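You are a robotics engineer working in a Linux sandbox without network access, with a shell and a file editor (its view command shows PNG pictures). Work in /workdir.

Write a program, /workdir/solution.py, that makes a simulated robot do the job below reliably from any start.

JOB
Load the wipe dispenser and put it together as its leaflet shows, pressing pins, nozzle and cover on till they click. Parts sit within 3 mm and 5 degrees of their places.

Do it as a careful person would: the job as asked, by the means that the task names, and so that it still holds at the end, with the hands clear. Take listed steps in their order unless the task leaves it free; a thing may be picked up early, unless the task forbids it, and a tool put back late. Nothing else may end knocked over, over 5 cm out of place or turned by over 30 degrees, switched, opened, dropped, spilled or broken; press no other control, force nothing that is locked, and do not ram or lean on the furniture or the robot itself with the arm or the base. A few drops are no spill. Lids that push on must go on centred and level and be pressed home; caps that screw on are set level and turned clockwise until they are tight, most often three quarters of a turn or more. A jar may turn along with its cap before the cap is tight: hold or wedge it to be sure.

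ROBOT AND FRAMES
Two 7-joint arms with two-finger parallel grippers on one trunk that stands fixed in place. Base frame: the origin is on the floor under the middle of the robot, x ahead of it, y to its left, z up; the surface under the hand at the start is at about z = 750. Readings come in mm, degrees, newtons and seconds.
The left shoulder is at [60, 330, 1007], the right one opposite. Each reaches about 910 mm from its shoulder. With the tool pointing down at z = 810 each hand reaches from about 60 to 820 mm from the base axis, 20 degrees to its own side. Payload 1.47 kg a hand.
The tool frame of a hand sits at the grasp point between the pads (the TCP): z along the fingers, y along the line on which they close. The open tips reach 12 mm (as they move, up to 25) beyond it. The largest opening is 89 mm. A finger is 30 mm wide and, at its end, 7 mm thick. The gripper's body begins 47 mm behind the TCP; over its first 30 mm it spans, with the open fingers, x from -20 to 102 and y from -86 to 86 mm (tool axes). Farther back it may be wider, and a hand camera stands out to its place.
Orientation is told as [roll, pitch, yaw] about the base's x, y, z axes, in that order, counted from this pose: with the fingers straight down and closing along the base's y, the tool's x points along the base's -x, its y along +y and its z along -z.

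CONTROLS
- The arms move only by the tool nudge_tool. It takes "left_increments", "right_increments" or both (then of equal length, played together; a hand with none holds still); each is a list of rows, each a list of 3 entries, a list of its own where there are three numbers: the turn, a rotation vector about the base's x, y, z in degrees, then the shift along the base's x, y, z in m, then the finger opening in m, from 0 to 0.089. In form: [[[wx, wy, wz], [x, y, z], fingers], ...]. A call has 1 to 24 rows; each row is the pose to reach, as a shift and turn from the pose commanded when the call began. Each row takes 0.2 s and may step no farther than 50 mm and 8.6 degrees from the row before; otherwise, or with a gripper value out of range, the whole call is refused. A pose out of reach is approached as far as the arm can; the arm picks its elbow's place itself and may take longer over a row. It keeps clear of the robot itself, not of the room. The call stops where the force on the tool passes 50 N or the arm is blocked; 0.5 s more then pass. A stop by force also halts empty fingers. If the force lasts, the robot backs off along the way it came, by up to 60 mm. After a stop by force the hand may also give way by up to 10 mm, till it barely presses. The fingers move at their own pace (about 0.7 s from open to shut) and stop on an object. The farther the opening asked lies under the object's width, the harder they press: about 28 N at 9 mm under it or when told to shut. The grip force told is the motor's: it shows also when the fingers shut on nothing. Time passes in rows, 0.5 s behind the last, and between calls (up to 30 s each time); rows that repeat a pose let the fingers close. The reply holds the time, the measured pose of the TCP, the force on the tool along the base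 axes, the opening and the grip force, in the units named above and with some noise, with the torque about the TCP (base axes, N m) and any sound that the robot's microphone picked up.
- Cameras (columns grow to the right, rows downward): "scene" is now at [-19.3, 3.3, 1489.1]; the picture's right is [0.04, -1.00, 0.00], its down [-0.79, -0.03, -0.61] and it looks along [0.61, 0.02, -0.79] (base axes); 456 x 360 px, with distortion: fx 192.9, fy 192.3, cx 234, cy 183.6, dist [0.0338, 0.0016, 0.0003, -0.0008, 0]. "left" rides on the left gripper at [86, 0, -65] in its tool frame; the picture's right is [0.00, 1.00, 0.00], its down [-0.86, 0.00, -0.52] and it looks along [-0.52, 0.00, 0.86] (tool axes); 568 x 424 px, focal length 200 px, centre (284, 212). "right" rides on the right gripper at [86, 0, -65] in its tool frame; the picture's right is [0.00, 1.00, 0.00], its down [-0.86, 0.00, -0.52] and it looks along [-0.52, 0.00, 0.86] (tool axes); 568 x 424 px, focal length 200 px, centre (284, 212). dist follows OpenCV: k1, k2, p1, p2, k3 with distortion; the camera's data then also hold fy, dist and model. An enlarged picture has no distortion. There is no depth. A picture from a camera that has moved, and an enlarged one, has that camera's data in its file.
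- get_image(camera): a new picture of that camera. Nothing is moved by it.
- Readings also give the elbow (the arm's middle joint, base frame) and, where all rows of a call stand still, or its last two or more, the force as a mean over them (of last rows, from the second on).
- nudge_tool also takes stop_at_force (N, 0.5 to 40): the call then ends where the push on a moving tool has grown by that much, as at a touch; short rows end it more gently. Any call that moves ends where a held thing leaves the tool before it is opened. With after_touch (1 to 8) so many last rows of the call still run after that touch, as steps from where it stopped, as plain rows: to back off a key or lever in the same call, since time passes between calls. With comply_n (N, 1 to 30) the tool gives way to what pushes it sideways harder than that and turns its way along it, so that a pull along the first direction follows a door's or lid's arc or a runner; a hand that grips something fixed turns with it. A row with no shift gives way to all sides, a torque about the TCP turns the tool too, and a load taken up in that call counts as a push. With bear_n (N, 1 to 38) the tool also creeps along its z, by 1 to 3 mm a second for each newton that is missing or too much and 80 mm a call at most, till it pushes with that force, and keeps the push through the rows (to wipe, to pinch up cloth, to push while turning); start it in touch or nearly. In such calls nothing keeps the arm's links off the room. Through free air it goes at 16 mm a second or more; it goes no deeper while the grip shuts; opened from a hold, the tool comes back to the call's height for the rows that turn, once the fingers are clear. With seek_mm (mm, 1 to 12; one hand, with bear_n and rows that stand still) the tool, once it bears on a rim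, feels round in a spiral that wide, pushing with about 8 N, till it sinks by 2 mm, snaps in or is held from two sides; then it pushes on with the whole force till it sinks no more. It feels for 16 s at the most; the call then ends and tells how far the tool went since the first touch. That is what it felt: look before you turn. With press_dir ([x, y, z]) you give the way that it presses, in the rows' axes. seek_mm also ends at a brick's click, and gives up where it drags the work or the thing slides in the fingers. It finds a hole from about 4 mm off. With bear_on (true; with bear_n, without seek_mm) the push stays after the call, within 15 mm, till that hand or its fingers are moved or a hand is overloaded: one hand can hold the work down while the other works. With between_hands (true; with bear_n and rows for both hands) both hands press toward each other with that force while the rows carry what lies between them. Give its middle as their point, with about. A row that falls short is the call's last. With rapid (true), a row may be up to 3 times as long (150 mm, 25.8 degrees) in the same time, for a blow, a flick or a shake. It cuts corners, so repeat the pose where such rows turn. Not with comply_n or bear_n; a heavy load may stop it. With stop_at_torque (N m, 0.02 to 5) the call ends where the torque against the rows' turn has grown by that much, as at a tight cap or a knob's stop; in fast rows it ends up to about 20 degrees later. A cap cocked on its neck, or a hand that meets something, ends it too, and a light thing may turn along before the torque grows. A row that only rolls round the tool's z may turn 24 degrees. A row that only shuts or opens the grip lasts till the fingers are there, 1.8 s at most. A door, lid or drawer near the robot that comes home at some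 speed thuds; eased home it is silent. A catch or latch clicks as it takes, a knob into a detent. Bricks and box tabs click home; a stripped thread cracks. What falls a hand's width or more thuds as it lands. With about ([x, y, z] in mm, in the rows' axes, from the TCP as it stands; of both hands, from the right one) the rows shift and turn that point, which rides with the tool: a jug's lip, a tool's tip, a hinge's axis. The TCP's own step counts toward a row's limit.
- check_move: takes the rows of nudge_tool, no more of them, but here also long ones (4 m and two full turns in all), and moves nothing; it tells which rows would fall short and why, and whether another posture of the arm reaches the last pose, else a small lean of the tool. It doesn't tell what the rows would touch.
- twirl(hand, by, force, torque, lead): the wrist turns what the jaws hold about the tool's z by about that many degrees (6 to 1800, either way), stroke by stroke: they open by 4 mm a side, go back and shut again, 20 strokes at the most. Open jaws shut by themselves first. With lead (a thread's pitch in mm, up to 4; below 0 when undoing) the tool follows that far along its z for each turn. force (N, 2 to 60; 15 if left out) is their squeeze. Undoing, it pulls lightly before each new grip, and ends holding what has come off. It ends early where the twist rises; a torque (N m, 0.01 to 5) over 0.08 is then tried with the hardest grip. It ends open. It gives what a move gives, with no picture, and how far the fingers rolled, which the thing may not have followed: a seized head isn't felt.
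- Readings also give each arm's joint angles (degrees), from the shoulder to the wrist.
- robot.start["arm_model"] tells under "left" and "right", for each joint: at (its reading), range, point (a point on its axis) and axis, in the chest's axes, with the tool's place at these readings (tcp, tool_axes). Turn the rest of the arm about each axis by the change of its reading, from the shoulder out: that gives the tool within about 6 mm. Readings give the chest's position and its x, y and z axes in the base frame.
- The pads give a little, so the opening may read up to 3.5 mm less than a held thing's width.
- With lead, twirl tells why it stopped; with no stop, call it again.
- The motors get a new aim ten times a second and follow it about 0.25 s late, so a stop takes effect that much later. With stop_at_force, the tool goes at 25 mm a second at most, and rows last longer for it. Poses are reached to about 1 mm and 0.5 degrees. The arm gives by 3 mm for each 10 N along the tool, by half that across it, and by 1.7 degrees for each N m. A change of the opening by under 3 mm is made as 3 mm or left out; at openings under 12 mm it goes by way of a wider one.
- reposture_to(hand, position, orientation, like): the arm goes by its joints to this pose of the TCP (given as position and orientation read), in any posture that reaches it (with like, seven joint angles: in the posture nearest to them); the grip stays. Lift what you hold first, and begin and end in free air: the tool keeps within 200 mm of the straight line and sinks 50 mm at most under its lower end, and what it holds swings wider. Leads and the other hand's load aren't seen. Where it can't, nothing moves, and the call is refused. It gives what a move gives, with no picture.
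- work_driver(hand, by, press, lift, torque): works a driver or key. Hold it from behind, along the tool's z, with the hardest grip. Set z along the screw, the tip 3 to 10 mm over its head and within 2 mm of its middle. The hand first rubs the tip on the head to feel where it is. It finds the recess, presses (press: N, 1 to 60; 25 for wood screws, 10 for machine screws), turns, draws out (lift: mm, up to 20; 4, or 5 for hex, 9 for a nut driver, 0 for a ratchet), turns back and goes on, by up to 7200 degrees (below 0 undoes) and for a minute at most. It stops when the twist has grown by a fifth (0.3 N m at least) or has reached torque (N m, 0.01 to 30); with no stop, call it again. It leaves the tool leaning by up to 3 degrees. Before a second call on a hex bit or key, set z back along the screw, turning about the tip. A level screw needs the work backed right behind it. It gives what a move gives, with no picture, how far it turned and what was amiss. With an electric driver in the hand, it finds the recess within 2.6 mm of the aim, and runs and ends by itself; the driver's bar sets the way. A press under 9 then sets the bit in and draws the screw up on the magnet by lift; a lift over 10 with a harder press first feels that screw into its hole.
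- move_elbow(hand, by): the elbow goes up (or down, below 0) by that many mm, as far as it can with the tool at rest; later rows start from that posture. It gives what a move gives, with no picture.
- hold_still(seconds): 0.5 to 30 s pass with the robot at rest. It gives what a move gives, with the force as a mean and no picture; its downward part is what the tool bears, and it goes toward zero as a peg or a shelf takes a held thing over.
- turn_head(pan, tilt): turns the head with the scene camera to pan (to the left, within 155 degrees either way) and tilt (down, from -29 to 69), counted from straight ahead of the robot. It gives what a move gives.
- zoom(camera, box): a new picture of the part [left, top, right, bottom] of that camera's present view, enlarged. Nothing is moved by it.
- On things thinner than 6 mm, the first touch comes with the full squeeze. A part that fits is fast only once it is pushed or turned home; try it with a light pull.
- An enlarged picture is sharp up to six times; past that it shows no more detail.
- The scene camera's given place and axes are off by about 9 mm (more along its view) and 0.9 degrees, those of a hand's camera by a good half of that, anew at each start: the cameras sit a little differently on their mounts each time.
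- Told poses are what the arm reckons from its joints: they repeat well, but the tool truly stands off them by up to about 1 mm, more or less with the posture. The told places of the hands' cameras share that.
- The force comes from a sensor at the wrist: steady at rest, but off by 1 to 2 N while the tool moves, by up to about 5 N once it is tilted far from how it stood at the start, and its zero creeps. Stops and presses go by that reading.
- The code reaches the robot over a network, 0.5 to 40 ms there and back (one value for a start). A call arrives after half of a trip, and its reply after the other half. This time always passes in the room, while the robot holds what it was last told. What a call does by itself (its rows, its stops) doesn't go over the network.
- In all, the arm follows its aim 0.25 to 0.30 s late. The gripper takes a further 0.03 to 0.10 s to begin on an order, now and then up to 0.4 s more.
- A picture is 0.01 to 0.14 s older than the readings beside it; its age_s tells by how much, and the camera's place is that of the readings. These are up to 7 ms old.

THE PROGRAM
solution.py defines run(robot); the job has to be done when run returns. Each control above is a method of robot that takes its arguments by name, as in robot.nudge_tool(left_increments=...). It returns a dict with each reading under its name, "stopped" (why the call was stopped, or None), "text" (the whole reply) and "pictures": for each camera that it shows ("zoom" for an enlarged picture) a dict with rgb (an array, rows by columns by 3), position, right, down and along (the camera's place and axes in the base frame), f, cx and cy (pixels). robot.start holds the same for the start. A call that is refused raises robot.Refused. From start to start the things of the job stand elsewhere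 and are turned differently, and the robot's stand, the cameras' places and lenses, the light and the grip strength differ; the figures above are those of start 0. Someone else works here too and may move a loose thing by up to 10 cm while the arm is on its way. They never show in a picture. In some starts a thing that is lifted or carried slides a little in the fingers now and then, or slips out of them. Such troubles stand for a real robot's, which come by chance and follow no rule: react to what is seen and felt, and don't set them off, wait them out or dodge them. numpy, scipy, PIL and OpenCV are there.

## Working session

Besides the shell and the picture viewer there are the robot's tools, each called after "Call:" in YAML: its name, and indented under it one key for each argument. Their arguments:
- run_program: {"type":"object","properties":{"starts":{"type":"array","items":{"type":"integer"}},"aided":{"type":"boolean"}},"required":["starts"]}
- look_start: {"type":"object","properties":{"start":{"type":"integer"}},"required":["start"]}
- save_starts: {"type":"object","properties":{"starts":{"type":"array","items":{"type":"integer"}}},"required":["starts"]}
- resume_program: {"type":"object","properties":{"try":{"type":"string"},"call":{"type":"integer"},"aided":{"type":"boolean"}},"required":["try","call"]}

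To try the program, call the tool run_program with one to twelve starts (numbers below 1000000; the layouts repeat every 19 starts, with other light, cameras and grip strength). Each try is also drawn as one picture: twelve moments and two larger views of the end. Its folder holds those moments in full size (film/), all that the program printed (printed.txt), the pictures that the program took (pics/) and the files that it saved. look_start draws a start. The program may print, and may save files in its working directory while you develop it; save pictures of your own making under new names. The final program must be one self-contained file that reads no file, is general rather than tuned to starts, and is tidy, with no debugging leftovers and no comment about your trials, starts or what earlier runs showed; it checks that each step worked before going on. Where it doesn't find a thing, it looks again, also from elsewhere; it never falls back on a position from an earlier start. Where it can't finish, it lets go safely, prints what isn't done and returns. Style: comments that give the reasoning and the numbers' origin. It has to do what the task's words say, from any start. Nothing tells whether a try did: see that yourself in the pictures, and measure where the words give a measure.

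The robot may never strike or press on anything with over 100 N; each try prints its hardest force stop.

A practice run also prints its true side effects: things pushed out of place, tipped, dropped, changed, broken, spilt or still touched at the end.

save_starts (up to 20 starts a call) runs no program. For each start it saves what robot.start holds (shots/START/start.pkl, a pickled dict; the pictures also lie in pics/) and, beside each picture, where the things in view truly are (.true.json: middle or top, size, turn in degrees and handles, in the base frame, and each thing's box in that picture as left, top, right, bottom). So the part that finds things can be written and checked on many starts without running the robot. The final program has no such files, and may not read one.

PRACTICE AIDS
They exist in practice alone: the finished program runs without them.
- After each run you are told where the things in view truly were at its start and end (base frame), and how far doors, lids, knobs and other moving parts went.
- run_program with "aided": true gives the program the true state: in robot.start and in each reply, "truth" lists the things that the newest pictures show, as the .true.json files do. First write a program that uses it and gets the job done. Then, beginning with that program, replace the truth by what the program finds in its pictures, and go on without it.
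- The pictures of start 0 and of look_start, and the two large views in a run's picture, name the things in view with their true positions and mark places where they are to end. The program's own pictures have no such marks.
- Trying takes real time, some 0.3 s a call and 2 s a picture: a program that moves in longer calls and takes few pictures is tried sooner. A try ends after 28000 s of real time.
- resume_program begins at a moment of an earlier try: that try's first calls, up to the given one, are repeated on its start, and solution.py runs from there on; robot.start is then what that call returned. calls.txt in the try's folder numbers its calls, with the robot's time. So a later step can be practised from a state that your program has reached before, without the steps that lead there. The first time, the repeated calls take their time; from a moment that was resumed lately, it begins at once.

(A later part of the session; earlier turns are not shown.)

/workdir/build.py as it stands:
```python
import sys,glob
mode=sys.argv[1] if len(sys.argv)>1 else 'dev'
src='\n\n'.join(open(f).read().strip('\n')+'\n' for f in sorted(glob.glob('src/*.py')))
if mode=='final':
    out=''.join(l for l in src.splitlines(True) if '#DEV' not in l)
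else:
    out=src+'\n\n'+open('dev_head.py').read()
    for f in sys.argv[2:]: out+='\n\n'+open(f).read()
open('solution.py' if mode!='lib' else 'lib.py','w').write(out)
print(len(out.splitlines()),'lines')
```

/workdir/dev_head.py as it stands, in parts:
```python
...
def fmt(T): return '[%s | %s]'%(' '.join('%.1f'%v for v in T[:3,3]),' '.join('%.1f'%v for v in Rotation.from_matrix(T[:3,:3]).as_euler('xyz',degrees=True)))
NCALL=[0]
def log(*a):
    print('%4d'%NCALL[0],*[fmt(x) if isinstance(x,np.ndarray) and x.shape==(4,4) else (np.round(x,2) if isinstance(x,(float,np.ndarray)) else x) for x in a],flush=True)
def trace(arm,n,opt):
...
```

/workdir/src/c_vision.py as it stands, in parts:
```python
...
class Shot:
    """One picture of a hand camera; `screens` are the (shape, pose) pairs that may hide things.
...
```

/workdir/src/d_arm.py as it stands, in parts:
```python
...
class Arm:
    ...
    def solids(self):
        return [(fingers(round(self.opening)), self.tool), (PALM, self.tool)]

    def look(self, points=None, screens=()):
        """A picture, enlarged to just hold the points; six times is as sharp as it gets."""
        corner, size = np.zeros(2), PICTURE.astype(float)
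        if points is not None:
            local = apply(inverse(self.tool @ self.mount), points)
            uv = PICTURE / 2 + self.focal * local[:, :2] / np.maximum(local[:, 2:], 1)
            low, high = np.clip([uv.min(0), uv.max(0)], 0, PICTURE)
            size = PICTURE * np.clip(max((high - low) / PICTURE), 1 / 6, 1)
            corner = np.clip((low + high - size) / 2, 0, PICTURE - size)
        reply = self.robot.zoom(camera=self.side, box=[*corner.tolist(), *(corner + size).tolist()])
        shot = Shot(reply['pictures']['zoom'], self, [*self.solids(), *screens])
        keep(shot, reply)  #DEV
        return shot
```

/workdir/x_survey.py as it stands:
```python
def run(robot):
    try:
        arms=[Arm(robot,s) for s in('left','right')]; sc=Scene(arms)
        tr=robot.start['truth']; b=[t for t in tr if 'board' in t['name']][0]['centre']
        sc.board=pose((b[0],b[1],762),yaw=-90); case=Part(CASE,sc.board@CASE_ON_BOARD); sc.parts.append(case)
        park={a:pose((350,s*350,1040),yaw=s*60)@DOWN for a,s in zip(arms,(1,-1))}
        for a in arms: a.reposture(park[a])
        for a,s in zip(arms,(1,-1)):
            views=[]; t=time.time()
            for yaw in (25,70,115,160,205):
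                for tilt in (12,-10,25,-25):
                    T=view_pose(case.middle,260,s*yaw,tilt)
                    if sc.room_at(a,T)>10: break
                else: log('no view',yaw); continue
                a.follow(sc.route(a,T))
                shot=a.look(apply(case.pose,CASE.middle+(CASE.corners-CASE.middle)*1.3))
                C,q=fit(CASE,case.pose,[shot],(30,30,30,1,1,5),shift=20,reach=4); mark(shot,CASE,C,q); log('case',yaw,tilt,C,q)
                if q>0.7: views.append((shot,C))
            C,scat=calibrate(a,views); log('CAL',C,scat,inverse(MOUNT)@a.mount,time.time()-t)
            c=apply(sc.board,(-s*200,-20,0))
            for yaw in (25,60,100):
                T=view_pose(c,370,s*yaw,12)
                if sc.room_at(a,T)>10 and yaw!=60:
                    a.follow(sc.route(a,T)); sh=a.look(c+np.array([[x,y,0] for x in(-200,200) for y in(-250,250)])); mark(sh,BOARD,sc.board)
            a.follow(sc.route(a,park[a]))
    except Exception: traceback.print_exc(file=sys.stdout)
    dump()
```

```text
truly, at the start (base frame, mm): moisture pad middle [560.0, 175.0, 775.0], turned -90.0 degrees; wipe refill middle [460.0, 175.0, 770.0], turned -90.0 degrees; wipe refill middle [324.0, 265.0, 770.0], turned 68.0 degrees; weight plate middle [291.0, -109.0, 768.0], turned 88.0 degrees; side window middle [455.0, 326.0, 792.0], turned 0.0 degrees; side window middle [455.0, 286.0, 792.0], turned 0.0 degrees; dispenser lid middle [550.0, -265.0, 773.0], turned -90.0 degrees; corner pin middle [423.0, 4.0, 770.0], turned -59.0 degrees; corner pin middle [418.0, -235.0, 770.0], turned -144.0 degrees; corner pin middle [402.0, -307.0, 770.0], turned -47.0 degrees; corner pin middle [348.0, -183.0, 770.0], turned -114.0 degrees; nozzle middle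 [403.0, -144.0, 770.0], turned 114.0 degrees; nozzle cover middle [473.0, -402.0, 775.0], turned -66.0 degrees; dispenser case middle [500.0, -40.0, 798.0], turned -90.0 degrees; dispenser parts board middle [455.0, -40.0, 764.0], turned -90.0 degrees; dispenser leaflet middle [721.0, 0.0, 883.0], turned -90.0 degrees
truly, at the end (base frame, mm): moisture pad middle [560.0, 175.0, 775.0], turned -90.0 degrees; wipe refill middle [460.0, 175.0, 770.0], turned -90.0 degrees; wipe refill middle [324.0, 265.0, 770.0], turned 68.0 degrees; weight plate middle [291.0, -109.0, 768.0], turned 88.0 degrees; side window middle [455.0, 326.0, 792.0], turned 0.0 degrees; side window middle [455.0, 286.0, 792.0], turned 0.0 degrees; dispenser lid middle [550.0, -265.0, 773.0], turned -90.0 degrees; corner pin middle [423.0, 4.0, 770.0], turned -59.0 degrees; corner pin middle [418.0, -235.0, 770.0], turned -144.0 degrees; corner pin middle [402.0, -307.0, 770.0], turned -47.0 degrees; corner pin middle [348.0, -183.0, 770.0], turned -114.0 degrees; nozzle middle [403.0, -144.0, 770.0], turned 114.0 degrees; nozzle cover middle [473.0, -402.0, 775.0], turned -66.0 degrees; dispenser case middle [500.0, -40.0, 798.0], turned -90.0 degrees; dispenser parts board middle [455.0, -40.0, 764.0], turned -90.0 degrees; dispenser leaflet middle [721.0, 0.0, 883.0], turned -90.0 degrees
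   1      . l 0 reposture [351.2 349.1 1040.5 | 0.1 0.1 59.9] F [ 0.2  0.2 -0.2] w 88.9 0.0 q [-2, -37, -1, 137, -1, 80, -123] 
   2      . r 0 reposture [349.6 -349.9 1039.7 | 0.0 0.1 -59.9] F [0.1 0.1 0.3] w 88.9 0.1 q [-2, -37, -2, 138, -1, 80, -123] 
   3      . l 14  [563.8 -10.0 976.7 | 0.0 11.8 25.2] F [ 0.19 -0.03 -0.2 ] w 88.9 0.1 q [21, 35, 14, 67, 2, 85, -122] 
   4 case 25 12 [500.0 -40.0 762.0 | 0.0 0.0 -90.0] 0.0
   5      . l 8  [524.6 26.6 976.4 | 0.2 12.3 69.8] F [-0.13  0.06 -0.48] w 88.9 0.1 q [20, 15, 10, 98, 11, 66, -85] 
   6 case 70 12 [500.0 -40.0 762.0 | 0.0 0.0 -90.0] 0.0
   7      . l 8  [470.0 24.0 976.9 | 0.1 12.1 115.1] F [ 0.04 -0.11 -0.15] w 88.9 0.1 q [26, 0, 9, 118, 8, 51, -35] 
   8 case 115 12 [500.0 -40.0 762.0 | 0.0 0.0 -90.0] 0.0
   9      . l 8  [433.4 -15.3 976.4 | -0.2 12.2 159.9] F [-0.1  -0.26 -0.16] w 88.9 0.0 q [30, -1, 14, 119, -7, 50, 28] 
  10 case 160 12 [500.0 -40.0 762.0 | 0.0 0.0 -90.0] 0.0
  11      . l 8  [435.8 -69.4 976.1 | -0.2 11.8 -155.1] F [ 0.03 -0.22  0.15] w 88.9 0.2 q [38, 13, 15, 101, -16, 65, 84] 
  12 case 205 12 [500.0 -40.0 762.0 | 0.0 0.0 -90.0] 0.0
  return _methods._mean(a, axis=axis, dtype=dtype,
  ret = ret.dtype.type(ret / rcount)
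Traceback (most recent call last):
  File "solution.py", line 876, in run
    C,scat=calibrate(a,views); log('CAL',C,scat,inverse(MOUNT)@a.mount,time.time()-t)
           ~~~~~~~~~^^^^^^^^^
  File "solution.py", line 510, in calibrate
    yaw = heading(views[0][1][:3, 0])
                  ~~~~~^^^
IndexError: list index out of range

start 9: the program ran to its end; ended at 17 s after 12 calls; force stops 0; side effects: none; picture: runs/010_start9/film.png
truly, at the start (base frame, mm): moisture pad middle [510.0, 225.0, 775.0], turned -90.0 degrees; wipe refill middle [410.0, 225.0, 770.0], turned -90.0 degrees; wipe refill middle [287.0, 232.0, 770.0], turned 59.0 degrees; weight plate middle [336.0, 11.0, 769.0], turned -113.0 degrees; side window middle [405.0, 376.0, 792.0], turned 0.0 degrees; side window middle [405.0, 336.0, 792.0], turned 0.0 degrees; dispenser lid middle [500.0, -215.0, 773.0], turned -90.0 degrees; corner pin middle [296.0, -316.0, 770.0], turned -157.0 degrees; corner pin middle [364.0, -107.0, 770.0], turned -61.0 degrees; corner pin middle [430.0, -157.0, 770.0], turned -87.0 degrees; corner pin middle [384.0, -369.0, 770.0], turned -145.0 degrees; nozzle middle [232.0, -261.0, 764.0], turned 139.0 degrees; nozzle cover middle [236.0, -133.0, 772.0], turned 101.0 degrees; dispenser case middle [450.0, 10.0, 798.0], turned -90.0 degrees; dispenser leaflet middle [671.0, 50.0, 883.0], turned -90.0 degrees; dispenser parts board middle [405.0, 10.0, 764.0], turned -90.0 degrees
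truly, at the end (base frame, mm): moisture pad middle [510.0, 225.0, 775.0], turned -90.0 degrees; wipe refill middle [410.0, 225.0, 770.0], turned -90.0 degrees; wipe refill middle [287.0, 232.0, 770.0], turned 59.0 degrees; weight plate middle [336.0, 11.0, 769.0], turned -113.0 degrees; side window middle [405.0, 376.0, 792.0], turned 0.0 degrees; side window middle [405.0, 336.0, 792.0], turned 0.0 degrees; dispenser lid middle [500.0, -215.0, 773.0], turned -90.0 degrees; corner pin middle [296.0, -316.0, 770.0], turned -157.0 degrees; corner pin middle [364.0, -107.0, 770.0], turned -61.0 degrees; corner pin middle [430.0, -157.0, 770.0], turned -87.0 degrees; corner pin middle [384.0, -369.0, 770.0], turned -145.0 degrees; nozzle middle [232.0, -261.0, 764.0], turned 139.0 degrees; nozzle cover middle [236.0, -133.0, 772.0], turned 101.0 degrees; dispenser case middle [450.0, 10.0, 798.0], turned -90.0 degrees; dispenser parts board middle [405.0, 10.0, 764.0], turned -90.0 degrees; dispenser leaflet middle [671.0, 50.0, 883.0], turned -90.0 degrees
   1      . l 0 reposture [350.2 349.8 1040.0 | 0.0 -0.1 60.0] F [-0.1  0.1 -0.1] w 88.8 0.1 q [-2, -37, -1, 138, -1, 80, -123] 
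   2      . r 0 reposture [350.0 -350.5 1039.6 | 0.1 0.2 -60.2] F [-0.3  0.3  0. ] w 88.8 0.0 q [-2, -37, -2, 138, -1, 80, -123] 
   3      . l 12  [514.1 39.5 976.6 | 0.2 12.0 25.1] F [ 0.21 -0.44 -0.46] w 88.8 0.1 q [18, 19, 13, 90, 6, 78, -126] 
   4 case 25 12 [450.0 10.0 762.0 | 0.0 0.0 -90.0] 0.0
   5      . l 8  [474.5 76.5 976.9 | -0.2 12.2 69.9] F [-0.21 -0.01 -0.05] w 88.8 0.1 q [17, 2, 10, 115, 13, 63, -90] 
   6 case 70 12 [450.0 10.0 762.0 | 0.0 0.0 -90.0] 0.0
   7      . l 8  [420.3 74.3 976.3 | 0.2 12.0 114.9] F [-0.12 -0.04  0.05] w 88.8 0.1 q [18, -13, 14, 132, 13, 52, -40] 
   8 case 115 12 [450.0 10.0 762.0 | 0.0 0.0 -90.0] 0.0
   9      . l 8  [383.1 33.5 976.8 | -0.3 12.1 159.8] F [ 0.05 -0.17 -0.31] w 88.8 0.0 q [13, -16, 29, 133, 4, 50, 20] 
  10 case 160 12 [450.0 10.0 762.0 | 0.0 0.0 -90.0] 0.0
  11      . l 8  [385.9 -20.0 976.2 | 0.0 11.8 -155.0] F [ 0.11  0.   -0.31] w 88.8 0.1 q [9, -1, 43, 118, -12, 61, 83] 
  12 case 205 12 [450.0 10.0 762.0 | 0.0 0.0 -90.0] 0.0
  return _methods._mean(a, axis=axis, dtype=dtype,
  ret = ret.dtype.type(ret / rcount)
Traceback (most recent call last):
  File "solution.py", line 876, in run
    C,scat=calibrate(a,views); log('CAL',C,scat,inverse(MOUNT)@a.mount,time.time()-t)
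           ~~~~~~~~~^^^^^^^^^
  File "solution.py", line 510, in calibrate
    yaw = heading(views[0][1][:3, 0])
                  ~~~~~^^^
IndexError: list index out of range

start 10: the program ran to its end; ended at 21 s after 12 calls; force stops 0; side effects: none; picture: runs/010_start10/film.png
truly, at the start (base frame, mm): moisture pad middle [560.0, 225.0, 775.0], turned -90.0 degrees; wipe refill middle [363.0, 215.0, 770.0], turned -5.0 degrees; wipe refill middle [351.0, 333.0, 770.0], turned -97.0 degrees; weight plate middle [371.0, -111.0, 769.0], turned -111.0 degrees; side window middle [455.0, 376.0, 792.0], turned 0.0 degrees; side window middle [455.0, 336.0, 792.0], turned 0.0 degrees; dispenser lid middle [559.0, -282.0, 773.0], turned -103.0 degrees; corner pin middle [463.0, -354.0, 770.0], turned -115.0 degrees; corner pin middle [356.0, -365.0, 770.0], turned 124.0 degrees; corner pin middle [370.0, -325.0, 770.0], turned 71.0 degrees; corner pin middle [421.0, -300.0, 770.0], turned 164.0 degrees; nozzle middle [285.0, 145.0, 765.0], turned 7.0 degrees; nozzle cover middle [304.0, -327.0, 775.0], turned -13.0 degrees; dispenser case middle [500.0, 10.0, 798.0], turned -90.0 degrees; dispenser parts board middle [455.0, 10.0, 764.0], turned -90.0 degrees; dispenser leaflet middle [721.0, 50.0, 883.0], turned -90.0 degrees
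truly, at the end (base frame, mm): moisture pad middle [560.0, 225.0, 775.0], turned -90.0 degrees; wipe refill middle [363.0, 215.0, 770.0], turned -5.0 degrees; wipe refill middle [351.0, 333.0, 770.0], turned -97.0 degrees; weight plate middle [371.0, -111.0, 769.0], turned -111.0 degrees; side window middle [455.0, 376.0, 792.0], turned 0.0 degrees; side window middle [455.0, 336.0, 792.0], turned 0.0 degrees; dispenser lid middle [559.0, -282.0, 773.0], turned -103.0 degrees; corner pin middle [463.0, -354.0, 770.0], turned -115.0 degrees; corner pin middle [356.0, -365.0, 770.0], turned 124.0 degrees; corner pin middle [370.0, -325.0, 770.0], turned 71.0 degrees; corner pin middle [421.0, -300.0, 770.0], turned 164.0 degrees; nozzle middle [285.0, 145.0, 765.0], turned 7.0 degrees; nozzle cover middle [304.0, -327.0, 775.0], turned -13.0 degrees; dispenser case middle [500.0, 10.0, 798.0], turned -90.0 degrees; dispenser parts board middle [455.0, 10.0, 764.0], turned -90.0 degrees; dispenser leaflet middle [721.0, 50.0, 883.0], turned -90.0 degrees
truly, parts that move: navy bottle lid turns from 0 (shut) to 150 (open) degrees: -0 at the start, -0 to -0 on the way, -0 at the end
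   1      . l 0 reposture [349.8 349.0 1039.9 | 0.0 0.2 59.8] F [ 0.  -0.2  0. ] w 88.8 0.1 q [-4, -37, 0, 138, 0, 80, -124] 
   2      . r 0 reposture [349.9 -350.2 1040.5 | 0.0 0.1 -60.0] F [-0.2  0.5  0.4] w 88.8 0.2 q [-2, -37, -2, 138, -1, 80, -123] 
   3      . l 13  [564.2 40.2 976.4 | 0.1 12.0 25.0] F [ 0.15 -0.28 -0.12] w 88.8 0.0 q [16, 29, 14, 76, 3, 83, -127] 
   4 case 25 12 [500.0 10.0 762.0 | 0.0 0.0 -90.0] 0.0
   5      . l 8  [524.4 76.6 976.7 | 0.2 12.0 70.2] F [-0.18 -0.03 -0.07] w 88.8 0.0 q [15, 10, 10, 104, 11, 66, -90] 
   6 case 70 12 [500.0 10.0 762.0 | 0.0 0.0 -90.0] 0.0
   7      . l 8  [470.1 73.6 977.2 | -0.1 12.0 115.1] F [ 0.05 -0.32 -0.1 ] w 88.8 0.0 q [18, -5, 11, 123, 10, 52, -41] 
   8 case 115 12 [500.0 10.0 762.0 | 0.0 0.0 -90.0] 0.0
   9      . l 8  [433.1 34.0 976.0 | -0.2 12.2 159.8] F [-0.1  -0.19  0.17] w 88.8 0.0 q [19, -7, 20, 126, -2, 49, 21] 
  10 case 160 12 [500.0 10.0 762.0 | 0.0 0.0 -90.0] 0.0
  11      . l 8  [436.1 -19.3 976.3 | 0.0 11.8 -155.0] F [-0.06 -0.08  0.12] w 88.8 0.1 q [23, 6, 26, 110, -16, 62, 80] 
  12 case 205 12 [500.0 10.0 762.0 | 0.0 0.0 -90.0] 0.0
  return _methods._mean(a, axis=axis, dtype=dtype,
  ret = ret.dtype.type(ret / rcount)
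Traceback (most recent call last):
  File "solution.py", line 876, in run
    C,scat=calibrate(a,views); log('CAL',C,scat,inverse(MOUNT)@a.mount,time.time()-t)
           ~~~~~~~~~^^^^^^^^^
  File "solution.py", line 510, in calibrate
    yaw = heading(views[0][1][:3, 0])
                  ~~~~~^^^
IndexError: list index out of range

start 11: the program ran to its end; ended at 17 s after 12 calls; force stops 0; side effects: none; picture: runs/010_start11/film.png
truly, at the start (base frame, mm): moisture pad middle [660.0, 275.0, 775.0], turned -90.0 degrees; wipe refill middle [442.0, 389.0, 770.0], turned -124.0 degrees; wipe refill middle [473.0, 237.0, 770.0], turned 77.0 degrees; weight plate middle [435.0, -33.0, 769.0], turned -18.0 degrees; side window middle [555.0, 426.0, 792.0], turned 0.0 degrees; side window middle [555.0, 386.0, 792.0], turned 0.0 degrees; dispenser lid middle [672.0, -249.0, 773.0], turned -128.0 degrees; corner pin middle [505.0, 61.0, 770.0], turned -73.0 degrees; corner pin middle [531.0, -55.0, 770.0], turned -81.0 degrees; corner pin middle [448.0, 39.0, 770.0], turned -59.0 degrees; corner pin middle [452.0, -301.0, 770.0], turned -166.0 degrees; nozzle middle [610.0, -118.0, 770.0], turned 27.0 degrees; nozzle cover middle [387.0, -287.0, 773.0], turned 77.0 degrees; dispenser case middle [600.0, 60.0, 798.0], turned -90.0 degrees; dispenser parts board middle [555.0, 60.0, 764.0], turned -90.0 degrees; dispenser leaflet middle [821.0, 100.0, 883.0], turned -90.0 degrees
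truly, at the end (base frame, mm): moisture pad middle [660.0, 275.0, 775.0], turned -90.0 degrees; wipe refill middle [442.0, 389.0, 770.0], turned -124.0 degrees; wipe refill middle [473.0, 237.0, 770.0], turned 77.0 degrees; weight plate middle [435.0, -33.0, 769.0], turned -18.0 degrees; side window middle [555.0, 426.0, 792.0], turned 0.0 degrees; side window middle [555.0, 386.0, 792.0], turned 0.0 degrees; dispenser lid middle [672.0, -249.0, 773.0], turned -128.0 degrees; corner pin middle [505.0, 61.0, 770.0], turned -73.0 degrees; corner pin middle [531.0, -55.0, 770.0], turned -81.0 degrees; corner pin middle [448.0, 39.0, 770.0], turned -59.0 degrees; corner pin middle [452.0, -301.0, 770.0], turned -166.0 degrees; nozzle middle [610.0, -118.0, 770.0], turned 27.0 degrees; nozzle cover middle [387.0, -287.0, 773.0], turned 77.0 degrees; dispenser case middle [600.0, 60.0, 798.0], turned -90.0 degrees; dispenser parts board middle [555.0, 60.0, 764.0], turned -90.0 degrees; dispenser leaflet middle [821.0, 100.0, 883.0], turned -90.0 degrees
   1      . l 0 reposture [350.1 350.3 1040.0 | -0.2 -0.0 60.0] F [ 0.1 -0.1 -0.2] w 88.8 0.0 q [-2, -38, -2, 138, -1, 80, -123] 
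   2      . r 0 reposture [349.7 -350.2 1039.2 | -0.2 -0.1 -59.9] F [-0.1 -0.1 -0.3] w 88.8 0.0 q [-2, -37, -1, 138, -1, 80, -123] 
   3      . l 13  [598.7 59.2 990.0 | -0.1 -10.1 25.0] F [ 0.17 -0.32 -0.21] w 88.8 0.1 q [17, 21, 15, 88, -15, 66, -119] 
   4 case 25 -10 [600.0 60.0 762.0 | 0.0 0.0 -90.0] 0.0
   5      . l 9  [623.8 126.7 976.4 | -0.3 12.0 69.9] F [ 0.02 -0.1  -0.09] w 88.8 0.1 q [7, 26, 11, 82, 8, 73, -96] 
   6 case 70 12 [600.0 60.0 762.0 | 0.0 0.0 -90.0] 0.0
   7      . l 8  [569.9 123.9 976.1 | 0.2 12.2 115.1] F [ 0.01  0.   -0.2 ] w 88.8 0.1 q [13, 9, 7, 107, 10, 56, -51] 
   8 case 115 12 [600.0 60.0 762.0 | 0.0 0.0 -90.0] 0.0
   9      . l 8  [534.0 84.0 976.4 | 0.1 11.8 160.1] F [ 0.    0.14 -0.12] w 88.8 0.0 q [21, 4, 7, 114, -3, 50, 10] 
  10 case 160 12 [600.0 60.0 762.0 | 0.0 0.0 -90.0] 0.0
  11      . l 8  [536.5 30.4 976.4 | 0.1 11.9 -154.9] F [-0.06  0.21 -0.03] w 88.8 0.0 q [30, 13, 7, 101, -14, 61, 68] 
  12 case 205 12 [600.0 60.0 762.0 | 0.0 0.0 -90.0] 0.0
  return _methods._mean(a, axis=axis, dtype=dtype,
  ret = ret.dtype.type(ret / rcount)
Traceback (most recent call last):
  File "solution.py", line 876, in run
    C,scat=calibrate(a,views); log('CAL',C,scat,inverse(MOUNT)@a.mount,time.time()-t)
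           ~~~~~~~~~^^^^^^^^^
  File "solution.py", line 510, in calibrate
    yaw = heading(views[0][1][:3, 0])
                  ~~~~~^^^
IndexError: list index out of range

start 12: the program ran to its end; ended at 16 s after 12 calls; force stops 0; side effects: none; picture: runs/010_start12/film.png
truly, at the start (base frame, mm): moisture pad middle [660.0, 225.0, 775.0], turned -90.0 degrees; wipe refill middle [529.0, 148.0, 770.0], turned 9.0 degrees; wipe refill middle [451.0, 258.0, 770.0], turned 8.0 degrees; weight plate middle [414.0, 14.0, 769.0], turned -121.0 degrees; side window middle [555.0, 376.0, 792.0], turned 0.0 degrees; side window middle [555.0, 336.0, 792.0], turned 0.0 degrees; dispenser lid middle [669.0, -269.0, 770.0], turned 167.0 degrees; corner pin middle [502.0, -344.0, 770.0], turned 1.0 degrees; corner pin middle [435.0, -144.0, 770.0], turned -3.0 degrees; corner pin middle [405.0, -84.0, 770.0], turned -38.0 degrees; corner pin middle [480.0, -207.0, 770.0], turned 27.0 degrees; nozzle middle [490.0, -111.0, 770.0], turned -31.0 degrees; nozzle cover middle [443.0, -308.0, 775.0], turned -115.0 degrees; dispenser case middle [600.0, 10.0, 798.0], turned -90.0 degrees; dispenser parts board middle [555.0, 10.0, 764.0], turned -90.0 degrees
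truly, at the end (base frame, mm): moisture pad middle [660.0, 225.0, 775.0], turned -90.0 degrees; wipe refill middle [529.0, 148.0, 770.0], turned 9.0 degrees; wipe refill middle [451.0, 258.0, 770.0], turned 8.0 degrees; weight plate middle [414.0, 14.0, 769.0], turned -121.0 degrees; side window middle [555.0, 376.0, 792.0], turned 0.0 degrees; side window middle [555.0, 336.0, 792.0], turned 0.0 degrees; dispenser lid middle [669.0, -269.0, 770.0], turned 167.0 degrees; corner pin middle [502.0, -344.0, 770.0], turned 1.0 degrees; corner pin middle [435.0, -144.0, 770.0], turned -3.0 degrees; corner pin middle [405.0, -84.0, 770.0], turned -38.0 degrees; corner pin middle [480.0, -207.0, 770.0], turned 27.0 degrees; nozzle middle [490.0, -111.0, 770.0], turned -31.0 degrees; nozzle cover middle [443.0, -308.0, 775.0], turned -115.0 degrees; dispenser case middle [600.0, 10.0, 798.0], turned -90.0 degrees; dispenser parts board middle [555.0, 10.0, 764.0], turned -90.0 degrees; dispenser leaflet middle [821.0, 50.0, 883.0], turned -90.0 degrees
   1      . l 0 reposture [349.6 350.4 1039.9 | 0.0 0.3 60.0] F [ 0.1 -0.3 -0.2] w 88.9 0.0 q [-2, -37, -2, 138, -1, 80, -123] 
   2      . r 0 reposture [350.3 -349.8 1039.8 | -0.0 -0.2 -59.9] F [0.2 0.3 0.1] w 88.9 0.1 q [-2, -38, -1, 138, -1, 80, -123] 
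   3      . l 14  [599.1 9.3 989.8 | 0.1 -10.0 25.1] F [ 0.06 -0.45 -0.2 ] w 88.9 0.1 q [22, 27, 16, 79, -17, 70, -114] 
   4 case 25 -10 [600.0 10.0 762.0 | 0.0 0.0 -90.0] 0.0
   5      . l 9  [624.6 76.4 976.6 | 0.1 12.0 69.8] F [-0.06 -0.16 -0.25] w 88.9 0.1 q [10, 30, 13, 76, 5, 74, -90] 
   6 case 70 12 [600.0 10.0 762.0 | 0.0 0.0 -90.0] 0.0
   7      . l 8  [569.9 73.7 976.6 | -0.1 12.0 115.0] F [-0.37 -0.06 -0.31] w 88.9 0.0 q [16, 12, 8, 103, 7, 56, -44] 
   8 case 115 12 [600.0 10.0 762.0 | 0.0 0.0 -90.0] 0.0
   9      . l 8  [533.9 34.7 976.7 | 0.1 11.9 160.0] F [-0.37 -0.04 -0.33] w 88.9 0.1 q [27, 8, 6, 109, -4, 51, 15] 
  10 case 160 12 [600.0 10.0 762.0 | 0.0 0.0 -90.0] 0.0
  11      . l 8  [535.8 -20.1 976.5 | -0.2 12.0 -154.9] F [-0.05  0.06 -0.04] w 88.9 0.1 q [37, 19, 3, 92, -13, 64, 71] 
  12 case 205 12 [600.0 10.0 762.0 | 0.0 0.0 -90.0] 0.0
  return _methods._mean(a, axis=axis, dtype=dtype,
  ret = ret.dtype.type(ret / rcount)
Traceback (most recent call last):
  File "solution.py", line 876, in run
    C,scat=calibrate(a,views); log('CAL',C,scat,inverse(MOUNT)@a.mount,time.time()-t)
           ~~~~~~~~~^^^^^^^^^
  File "solution.py", line 510, in calibrate
    yaw = heading(views[0][1][:3, 0])
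                  ~~~~~^^^
IndexError: list index out of range

start 13: the program ran to its end; ended at 16 s after 12 calls; force stops 0; side effects: none; picture: runs/010_start13/film.png
truly, at the start (base frame, mm): moisture pad middle [710.0, 225.0, 775.0], turned -90.0 degrees; wipe refill middle [610.0, 225.0, 770.0], turned -90.0 degrees; wipe refill middle [518.0, 204.0, 770.0], turned 83.0 degrees; weight plate middle [491.0, -62.0, 769.0], turned -74.0 degrees; side window middle [605.0, 376.0, 792.0], turned 0.0 degrees; side window middle [605.0, 336.0, 792.0], turned 0.0 degrees; dispenser lid middle [711.0, -297.0, 773.0], turned 119.0 degrees; corner pin middle [470.0, 65.0, 770.0], turned -123.0 degrees; corner pin middle [529.0, -275.0, 770.0], turned -152.0 degrees; corner pin middle [481.0, -335.0, 770.0], turned 142.0 degrees; corner pin middle [551.0, -222.0, 770.0], turned -21.0 degrees; nozzle middle [541.0, 54.0, 770.0], turned 99.0 degrees; nozzle cover middle [588.0, -333.0, 775.0], turned 88.0 degrees; dispenser parts board middle [605.0, 10.0, 764.0], turned -90.0 degrees; dispenser case middle [650.0, 10.0, 798.0], turned -90.0 degrees
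truly, at the end (base frame, mm): moisture pad middle [710.0, 225.0, 775.0], turned -90.0 degrees; wipe refill middle [610.0, 225.0, 770.0], turned -90.0 degrees; wipe refill middle [518.0, 204.0, 770.0], turned 83.0 degrees; weight plate middle [491.0, -62.0, 769.0], turned -74.0 degrees; side window middle [605.0, 376.0, 792.0], turned 0.0 degrees; side window middle [605.0, 336.0, 792.0], turned 0.0 degrees; dispenser lid middle [711.0, -297.0, 773.0], turned 119.0 degrees; corner pin middle [470.0, 65.0, 770.0], turned -123.0 degrees; corner pin middle [529.0, -275.0, 770.0], turned -152.0 degrees; corner pin middle [481.0, -335.0, 770.0], turned 142.0 degrees; corner pin middle [551.0, -222.0, 770.0], turned -21.0 degrees; nozzle middle [541.0, 54.0, 770.0], turned 99.0 degrees; nozzle cover middle [588.0, -333.0, 775.0], turned 88.0 degrees; dispenser case middle [650.0, 10.0, 798.0], turned -90.0 degrees; dispenser parts board middle [605.0, 10.0, 764.0], turned -90.0 degrees; dispenser leaflet middle [871.0, 50.0, 883.0], turned -90.0 degrees
   1      . l 0 reposture [349.9 350.5 1039.9 | -0.0 0.3 60.2] F [ 0.4  0.3 -0.3] w 88.8 0.0 q [-2, -37, -2, 138, -1, 80, -123] 
   2      . r 0 reposture [350.1 -350.5 1039.8 | -0.3 -0.0 -60.2] F [ 0.   0.  -0.2] w 88.8 0.1 q [-2, -37, -1, 138, -1, 80, -123] 
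   3      . l 15  [648.6 9.7 990.0 | -0.1 -10.0 25.0] F [ 0.32 -0.33 -0.83] w 88.8 0.1 q [23, 38, 14, 63, -17, 76, -118] 
   4 case 25 -10 [650.0 10.0 762.0 | 0.0 0.0 -90.0] 0.0
   5      . l 9  [674.5 76.4 976.9 | 0.1 12.3 70.0] F [0.59 0.53 0.17] w 88.8 0.0 q [12, 44, 13, 54, 4, 83, -90] 
   6 case 70 12 [650.0 10.0 762.0 | 0.0 0.0 -90.0] 0.0
   7      . l 8  [619.9 74.1 976.5 | 0.1 11.9 115.0] F [ 0.4   0.23 -0.1 ] w 88.8 0.1 q [17, 22, 6, 90, 7, 60, -46] 
   8 case 115 12 [650.0 10.0 762.0 | 0.0 0.0 -90.0] 0.0
   9      . l 8  [584.0 34.0 976.6 | 0.1 11.9 160.0] F [ 0.55  0.22 -0.22] w 88.8 0.0 q [30, 16, 0, 98, -2, 54, 11] 
  10 case 160 12 [650.0 10.0 762.0 | 0.0 0.0 -90.0] 0.0
  11      . l 8  [585.9 -20.0 976.5 | 0.2 12.2 -155.1] F [ 0.44  0.24 -0.63] w 88.8 0.1 q [42, 27, -6, 81, -8, 66, 64] 
  12 case 205 12 [650.0 10.0 762.0 | 0.0 0.0 -90.0] 0.0
  return _methods._mean(a, axis=axis, dtype=dtype,
  ret = ret.dtype.type(ret / rcount)
Traceback (most recent call last):
  File "solution.py", line 876, in run
    C,scat=calibrate(a,views); log('CAL',C,scat,inverse(MOUNT)@a.mount,time.time()-t)
           ~~~~~~~~~^^^^^^^^^
  File "solution.py", line 510, in calibrate
    yaw = heading(views[0][1][:3, 0])
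                  ~~~~~^^^
IndexError: list index out of range

start 14: the program ran to its end; ended at 18 s after 12 calls; force stops 0; side effects: none; picture: runs/010_start14/film.png
truly, at the start (base frame, mm): moisture pad middle [560.0, 175.0, 775.0], turned -90.0 degrees; wipe refill middle [460.0, 175.0, 770.0], turned -90.0 degrees; wipe refill middle [369.0, 208.0, 770.0], turned 85.0 degrees; weight plate middle [329.0, 16.0, 769.0], turned 36.0 degrees; side window middle [455.0, 326.0, 792.0], turned 0.0 degrees; side window middle [455.0, 286.0, 792.0], turned 0.0 degrees; dispenser lid middle [522.0, -310.0, 773.0], turned 93.0 degrees; corner pin middle [395.0, -75.0, 770.0], turned 135.0 degrees; corner pin middle [274.0, -324.0, 763.0], turned 174.0 degrees; corner pin middle [409.0, -411.0, 770.0], turned 122.0 degrees; corner pin middle [463.0, -160.0, 770.0], turned -131.0 degrees; nozzle middle [335.0, -377.0, 770.0], turned 162.0 degrees; nozzle cover middle [411.0, -198.0, 775.0], turned -12.0 degrees; dispenser case middle [500.0, -40.0, 798.0], turned -90.0 degrees; dispenser parts board middle [455.0, -40.0, 764.0], turned -90.0 degrees; dispenser leaflet middle [721.0, 0.0, 883.0], turned -90.0 degrees
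truly, at the end (base frame, mm): moisture pad middle [560.0, 175.0, 775.0], turned -90.0 degrees; wipe refill middle [460.0, 175.0, 770.0], turned -90.0 degrees; wipe refill middle [369.0, 208.0, 770.0], turned 85.0 degrees; weight plate middle [329.0, 16.0, 769.0], turned 36.0 degrees; side window middle [455.0, 326.0, 792.0], turned 0.0 degrees; side window middle [455.0, 286.0, 792.0], turned 0.0 degrees; dispenser lid middle [522.0, -310.0, 773.0], turned 93.0 degrees; corner pin middle [395.0, -75.0, 770.0], turned 135.0 degrees; corner pin middle [274.0, -324.0, 763.0], turned 174.0 degrees; corner pin middle [409.0, -411.0, 770.0], turned 122.0 degrees; corner pin middle [463.0, -160.0, 770.0], turned -131.0 degrees; nozzle middle [335.0, -377.0, 770.0], turned 162.0 degrees; nozzle cover middle [411.0, -198.0, 775.0], turned -12.0 degrees; dispenser case middle [500.0, -40.0, 798.0], turned -90.0 degrees; dispenser parts board middle [455.0, -40.0, 764.0], turned -90.0 degrees; dispenser leaflet middle [721.0, 0.0, 883.0], turned -90.0 degrees
   1      . l 0 reposture [350.0 349.9 1040.4 | -0.1 0.0 59.8] F [ 0.   0.  -0.1] w 88.8 0.0 q [-2, -38, -2, 138, -1, 80, -123] 
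   2      . r 0 reposture [349.9 -350.2 1039.4 | 0.0 0.2 -60.2] F [-0.1  0.1  0. ] w 88.8 0.0 q [-2, -37, -2, 138, -1, 80, -123] 
   3      . l 14  [564.7 -9.8 976.9 | 0.0 12.2 24.9] F [ 0.47 -0.83 -0.03] w 88.8 0.0 q [21, 35, 14, 66, 2, 85, -122] 
   4 case 25 12 [500.0 -40.0 762.0 | 0.0 0.0 -90.0] 0.0
   5      . l 8  [523.9 26.1 976.9 | -0.1 11.8 69.9] F [-0.09 -1.    0.01] w 88.8 0.1 q [20, 14, 10, 98, 10, 66, -85] 
   6 case 70 12 [500.0 -40.0 762.0 | 0.0 0.0 -90.0] 0.0
   7      . l 8  [470.1 23.7 976.0 | 0.1 12.0 115.1] F [-0.64 -0.76  0.24] w 88.8 0.1 q [25, 0, 9, 118, 8, 52, -35] 
   8 case 115 12 [500.0 -40.0 762.0 | 0.0 0.0 -90.0] 0.0
   9      . l 8  [433.6 -15.7 976.4 | 0.1 12.0 160.1] F [-0.68 -0.11  0.11] w 88.8 0.0 q [30, 0, 14, 119, -6, 50, 28] 
  10 case 160 12 [500.0 -40.0 762.0 | 0.0 0.0 -90.0] 0.0
  11      . l 8  [436.1 -70.1 976.8 | 0.1 12.2 -154.9] F [-0.27  0.63 -0.1 ] w 88.8 0.1 q [38, 13, 15, 101, -17, 65, 84] 
  12 case 205 12 [500.0 -40.0 762.0 | 0.0 0.0 -90.0] 0.0
  return _methods._mean(a, axis=axis, dtype=dtype,
  ret = ret.dtype.type(ret / rcount)
Traceback (most recent call last):
  File "solution.py", line 876, in run
    C,scat=calibrate(a,views); log('CAL',C,scat,inverse(MOUNT)@a.mount,time.time()-t)
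           ~~~~~~~~~^^^^^^^^^
  File "solution.py", line 510, in calibrate
    yaw = heading(views[0][1][:3, 0])
                  ~~~~~^^^
IndexError: list index out of range

start 17: the program ran to its end; ended at 17 s after 12 calls; force stops 0; side effects: none; picture: runs/010_start17/film.png
truly, at the start (base frame, mm): moisture pad middle [610.0, 225.0, 775.0], turned -90.0 degrees; wipe refill middle [510.0, 225.0, 770.0], turned -90.0 degrees; wipe refill middle [424.0, 186.0, 770.0], turned -108.0 degrees; weight plate middle [377.0, -77.0, 769.0], turned -150.0 degrees; side window middle [505.0, 376.0, 792.0], turned 0.0 degrees; side window middle [505.0, 336.0, 792.0], turned 0.0 degrees; dispenser lid middle [620.0, -233.0, 770.0], turned 6.0 degrees; corner pin middle [527.0, -367.0, 770.0], turned 11.0 degrees; corner pin middle [652.0, 1.0, 770.0], turned -31.0 degrees; corner pin middle [397.0, 64.0, 770.0], turned 103.0 degrees; corner pin middle [388.0, 25.0, 770.0], turned 128.0 degrees; nozzle middle [349.0, -242.0, 770.0], turned -89.0 degrees; nozzle cover middle [424.0, -305.0, 775.0], turned 52.0 degrees; dispenser case middle [550.0, 10.0, 798.0], turned -90.0 degrees; dispenser parts board middle [505.0, 10.0, 764.0], turned -90.0 degrees; dispenser leaflet middle [771.0, 50.0, 883.0], turned -90.0 degrees
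truly, at the end (base frame, mm): moisture pad middle [610.0, 225.0, 775.0], turned -90.0 degrees; wipe refill middle [510.0, 225.0, 770.0], turned -90.0 degrees; wipe refill middle [424.0, 186.0, 770.0], turned -108.0 degrees; weight plate middle [377.0, -77.0, 769.0], turned -150.0 degrees; side window middle [505.0, 376.0, 792.0], turned 0.0 degrees; side window middle [505.0, 336.0, 792.0], turned 0.0 degrees; dispenser lid middle [620.0, -233.0, 770.0], turned 6.0 degrees; corner pin middle [527.0, -367.0, 770.0], turned 11.0 degrees; corner pin middle [652.0, 1.0, 770.0], turned -31.0 degrees; corner pin middle [397.0, 64.0, 770.0], turned 103.0 degrees; corner pin middle [388.0, 25.0, 770.0], turned 128.0 degrees; nozzle middle [349.0, -242.0, 770.0], turned -89.0 degrees; nozzle cover middle [424.0, -305.0, 775.0], turned 52.0 degrees; dispenser case middle [550.0, 10.0, 798.0], turned -90.0 degrees; dispenser parts board middle [505.0, 10.0, 764.0], turned -90.0 degrees; dispenser leaflet middle [771.0, 50.0, 883.0], turned -90.0 degrees
   1      . l 0 reposture [349.6 349.8 1040.3 | 0.0 0.2 60.2] F [0.2 0.2 0.3] w 88.9 0.0 q [-2, -37, -2, 138, -1, 80, -123] 
   2      . r 0 reposture [350.0 -350.2 1039.9 | 0.0 0.1 -59.8] F [0.  0.3 0.5] w 88.9 0.1 q [-2, -37, -1, 138, -1, 80, -123] 
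   3      . l 13  [613.7 40.2 976.5 | -0.1 12.0 24.9] F [ 0.12 -0.36  0.05] w 88.9 0.0 q [18, 42, 11, 56, 2, 91, -128] 
   4 case 25 12 [550.0 10.0 762.0 | 0.0 0.0 -90.0] 0.0
   5      . l 8  [574.2 76.2 976.4 | -0.1 12.1 70.0] F [-0.12  0.1  -0.28] w 88.9 0.1 q [17, 19, 6, 92, 11, 69, -92] 
   6 case 70 12 [550.0 10.0 762.0 | 0.0 0.0 -90.0] 0.0
   7      . l 8  [520.2 73.8 976.0 | 0.2 12.1 115.1] F [ 0.01  0.08 -0.25] w 88.9 0.0 q [23, 4, 4, 114, 9, 53, -43] 
   8 case 115 12 [550.0 10.0 762.0 | 0.0 0.0 -90.0] 0.0
   9      . l 8  [483.3 34.1 976.3 | 0.1 12.1 160.1] F [ 0.29  0.28 -0.33] w 88.9 0.1 q [29, 0, 7, 118, -4, 50, 19] 
  10 case 160 12 [550.0 10.0 762.0 | 0.0 0.0 -90.0] 0.0
  11      . l 8  [486.4 -20.0 976.8 | 0.1 11.7 -155.0] F [ 0.36  0.1  -0.06] w 88.9 0.1 q [36, 12, 8, 102, -14, 62, 75] 
  12 case 205 12 [550.0 10.0 762.0 | 0.0 0.0 -90.0] 0.0
  return _methods._mean(a, axis=axis, dtype=dtype,
  ret = ret.dtype.type(ret / rcount)
Traceback (most recent call last):
  File "solution.py", line 876, in run
    C,scat=calibrate(a,views); log('CAL',C,scat,inverse(MOUNT)@a.mount,time.time()-t)
           ~~~~~~~~~^^^^^^^^^
  File "solution.py", line 510, in calibrate
    yaw = heading(views[0][1][:3, 0])
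                  ~~~~~^^^
IndexError: list index out of range

start 18: the program ran to its end; ended at 17 s after 12 calls; force stops 0; side effects: none; picture: runs/010_start18/film.png
truly, at the start (base frame, mm): moisture pad middle [660.0, 175.0, 775.0], turned -90.0 degrees; wipe refill middle [458.0, 121.0, 770.0], turned 61.0 degrees; wipe refill middle [461.0, 280.0, 770.0], turned -114.0 degrees; weight plate middle [422.0, -49.0, 769.0], turned 124.0 degrees; side window middle [555.0, 326.0, 792.0], turned 0.0 degrees; side window middle [555.0, 286.0, 792.0], turned 0.0 degrees; dispenser lid middle [650.0, -265.0, 773.0], turned -90.0 degrees; corner pin middle [510.0, -421.0, 770.0], turned -82.0 degrees; corner pin middle [430.0, -142.0, 770.0], turned 140.0 degrees; corner pin middle [507.0, -169.0, 770.0], turned -144.0 degrees; corner pin middle [373.0, -380.0, 758.0], turned -176.0 degrees; nozzle middle [537.0, -380.0, 770.0], turned -2.0 degrees; nozzle cover middle [448.0, -351.0, 775.0], turned -117.0 degrees; dispenser case middle [600.0, -40.0, 798.0], turned -90.0 degrees; dispenser parts board middle [555.0, -40.0, 764.0], turned -90.0 degrees; dispenser leaflet middle [821.0, 0.0, 883.0], turned -90.0 degrees
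truly, at the end (base frame, mm): moisture pad middle [660.0, 175.0, 775.0], turned -90.0 degrees; wipe refill middle [458.0, 121.0, 770.0], turned 61.0 degrees; wipe refill middle [461.0, 280.0, 770.0], turned -114.0 degrees; weight plate middle [422.0, -49.0, 769.0], turned 124.0 degrees; side window middle [555.0, 326.0, 792.0], turned 0.0 degrees; side window middle [555.0, 286.0, 792.0], turned 0.0 degrees; dispenser lid middle [650.0, -265.0, 773.0], turned -90.0 degrees; corner pin middle [510.0, -421.0, 770.0], turned -82.0 degrees; corner pin middle [430.0, -142.0, 770.0], turned 140.0 degrees; corner pin middle [507.0, -169.0, 770.0], turned -144.0 degrees; corner pin middle [373.0, -380.0, 758.0], turned -176.0 degrees; nozzle middle [537.0, -380.0, 770.0], turned -2.0 degrees; nozzle cover middle [448.0, -351.0, 775.0], turned -117.0 degrees; dispenser case middle [600.0, -40.0, 798.0], turned -90.0 degrees; dispenser parts board middle [555.0, -40.0, 764.0], turned -90.0 degrees; dispenser leaflet middle [821.0, 0.0, 883.0], turned -90.0 degrees
   1      . l 0 reposture [349.7 350.3 1040.2 | -0.1 0.1 60.0] F [ 0.4 -0.3  0.4] w 88.8 0.1 q [-2, -38, -2, 138, -1, 80, -123] 
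   2      . r 0 reposture [350.2 -350.0 1039.4 | -0.2 0.2 -60.0] F [0.5 0.4 0.3] w 88.8 0.1 q [-2, -37, -2, 138, -1, 80, -123] 
   3      . l 16  [598.6 -40.8 990.2 | 0.0 -9.9 25.0] F [ 0.54 -0.46 -0.11] w 88.8 0.1 q [27, 35, 17, 67, -19, 76, -110] 
   4 case 25 -10 [600.0 -40.0 762.0 | 0.0 0.0 -90.0] 0.0
   5      . l 9  [624.3 26.5 976.1 | -0.1 11.8 70.0] F [0.04 0.21 0.06] w 88.8 0.0 q [14, 35, 15, 69, 3, 75, -84] 
   6 case 70 12 [600.0 -40.0 762.0 | 0.0 0.0 -90.0] 0.0
   7      . l 8  [570.3 24.3 976.2 | 0.3 12.1 115.2] F [0.03 0.09 0.1 ] w 88.8 0.1 q [20, 17, 10, 97, 6, 57, -38] 
   8 case 115 12 [600.0 -40.0 762.0 | 0.0 0.0 -90.0] 0.0
   9      . l 8  [533.4 -16.3 977.0 | -0.1 12.1 159.8] F [0.25 0.14 0.24] w 88.8 0.2 q [33, 14, 5, 102, -6, 53, 20] 
  10 case 160 12 [600.0 -40.0 762.0 | 0.0 0.0 -90.0] 0.0
  11      . l 8  [535.4 -69.9 976.8 | -0.2 12.1 -155.1] F [ 0.28  0.   -0.03] w 88.8 0.1 q [45, 26, -1, 82, -12, 68, 73] 
  12 case 205 12 [600.0 -40.0 762.0 | 0.0 0.0 -90.0] 0.0
  return _methods._mean(a, axis=axis, dtype=dtype,
  ret = ret.dtype.type(ret / rcount)
Traceback (most recent call last):
  File "solution.py", line 876, in run
    C,scat=calibrate(a,views); log('CAL',C,scat,inverse(MOUNT)@a.mount,time.time()-t)
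           ~~~~~~~~~^^^^^^^^^
  File "solution.py", line 510, in calibrate
    yaw = heading(views[0][1][:3, 0])
                  ~~~~~^^^
IndexError: list index out of range
```

```bash
cd /workdir; python3 - <<'E'
s=open('src/d_arm.py').read()
s=s.replace("shot = Shot(reply['pictures']['zoom'], self, [*self.solids(), *screens])","shot = Shot(reply['pictures']['zoom'], self, [self.solids()[0], *screens])")
open('src/d_arm.py','w').write(s)
s=open('dev_head.py').read()
s=s.replace("for x in a],flush=True)","for x in a],flush=True,file=LOG)").replace("NCALL=[0]\n","NCALL=[0]; LOG=open('log.txt','w') if __name__!='lib' else sys.stdout\n")
open('dev_head.py','w').write(s)
E
sed -i 's/traceback.print_exc(file=sys.stdout)/traceback.print_exc(file=LOG); print("CRASH")/' x_survey.py; python3 build.py dev x_survey.py; rm -rf runs/010_*
```

```text
884 lines
```

Call:
run_program:
  starts: [2]
  aided: true

```text
start 2: the program ran to its end; ended at 20 s after 12 calls; force stops 0; side effects: none; picture: runs/011_start2/film.png
truly, at the start (base frame, mm): moisture pad middle [560.0, 225.0, 775.0], turned -90.0 degrees; wipe refill middle [451.0, 231.0, 770.0], turned -70.0 degrees; wipe refill middle [308.0, 251.0, 770.0], turned -98.0 degrees; weight plate middle [365.0, -206.0, 769.0], turned 8.0 degrees; side window middle [455.0, 376.0, 792.0], turned 0.0 degrees; side window middle [455.0, 336.0, 792.0], turned 0.0 degrees; dispenser lid middle [579.0, -267.0, 773.0], turned -117.0 degrees; corner pin middle [286.0, -129.0, 763.0], turned -95.0 degrees; corner pin middle [397.0, -327.0, 770.0], turned -10.0 degrees; corner pin middle [483.0, -377.0, 770.0], turned -4.0 degrees; corner pin middle [479.0, -229.0, 770.0], turned -71.0 degrees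; nozzle middle [286.0, 138.0, 765.0], turned -81.0 degrees; nozzle cover middle [319.0, -340.0, 775.0], turned -61.0 degrees; dispenser case middle [500.0, 10.0, 798.0], turned -90.0 degrees; dispenser parts board middle [455.0, 10.0, 764.0], turned -90.0 degrees; dispenser leaflet middle [721.0, 50.0, 883.0], turned -90.0 degrees
truly, at the end (base frame, mm): moisture pad middle [560.0, 225.0, 775.0], turned -90.0 degrees; wipe refill middle [451.0, 231.0, 770.0], turned -70.0 degrees; wipe refill middle [308.0, 251.0, 770.0], turned -98.0 degrees; weight plate middle [365.0, -206.0, 769.0], turned 8.0 degrees; side window middle [455.0, 376.0, 792.0], turned 0.0 degrees; side window middle [455.0, 336.0, 792.0], turned 0.0 degrees; dispenser lid middle [579.0, -267.0, 773.0], turned -117.0 degrees; corner pin middle [397.0, -327.0, 770.0], turned -10.0 degrees; corner pin middle [483.0, -377.0, 770.0], turned -4.0 degrees; corner pin middle [479.0, -229.0, 770.0], turned -71.0 degrees; nozzle middle [286.0, 138.0, 765.0], turned -81.0 degrees; nozzle cover middle [319.0, -340.0, 775.0], turned -61.0 degrees; dispenser case middle [500.0, 10.0, 798.0], turned -90.0 degrees; dispenser parts board middle [455.0, 10.0, 764.0], turned -90.0 degrees; dispenser leaflet middle [721.0, 50.0, 883.0], turned -90.0 degrees; wet wipe middle [729.0, -236.0, 759.0], its own corners [[740.0, -217.0, 756.0], [775.0, -194.0, 753.0], [680.0, -283.0, 772.0], [688.0, -295.0, 750.0]], 27% lying open
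truly, parts that move: navy bottle lid turns from 0 (shut) to 150 (open) degrees: -0 at the start, -0 to -0 on the way, -0 at the end
  return _methods._mean(a, axis=axis, dtype=dtype,
  ret = ret.dtype.type(ret / rcount)
CRASH
```

```bash
cd /workdir; ls runs; grep -v '   \. ' runs/01*_start2/log.txt | cut -c1-200
```

```text
002_start1
003_start0
004_start0
005_start0
006_start0
007_start0
008_start0
009_start0
011_start2
   4 case 25 12 [483.1 15.7 759.6 | -4.7 0.2 -89.7] 0.28
   6 case 70 12 [490.9 -6.1 756.2 | -0.4 -1.9 -89.9] 0.39
   8 case 115 12 [497.1 -7.4 756.2 | 0.9 -1.5 -89.4] 0.35
  10 case 160 12 [510.1 -4.7 755.5 | -0.6 -1.0 -89.9] 0.35
  12 case 205 12 [513.7 18.3 756.1 | 1.6 -1.4 -90.4] 0.34
Traceback (most recent call last):
  File "solution.py", line 876, in run
    C,scat=calibrate(a,views); log('CAL',C,scat,inverse(MOUNT)@a.mount,time.time()-t)
           ~~~~~~~~~^^^^^^^^^
  File "solution.py", line 510, in calibrate
    yaw = heading(views[0][1][:3, 0])
                  ~~~~~^^^
IndexError: list index out of range
```

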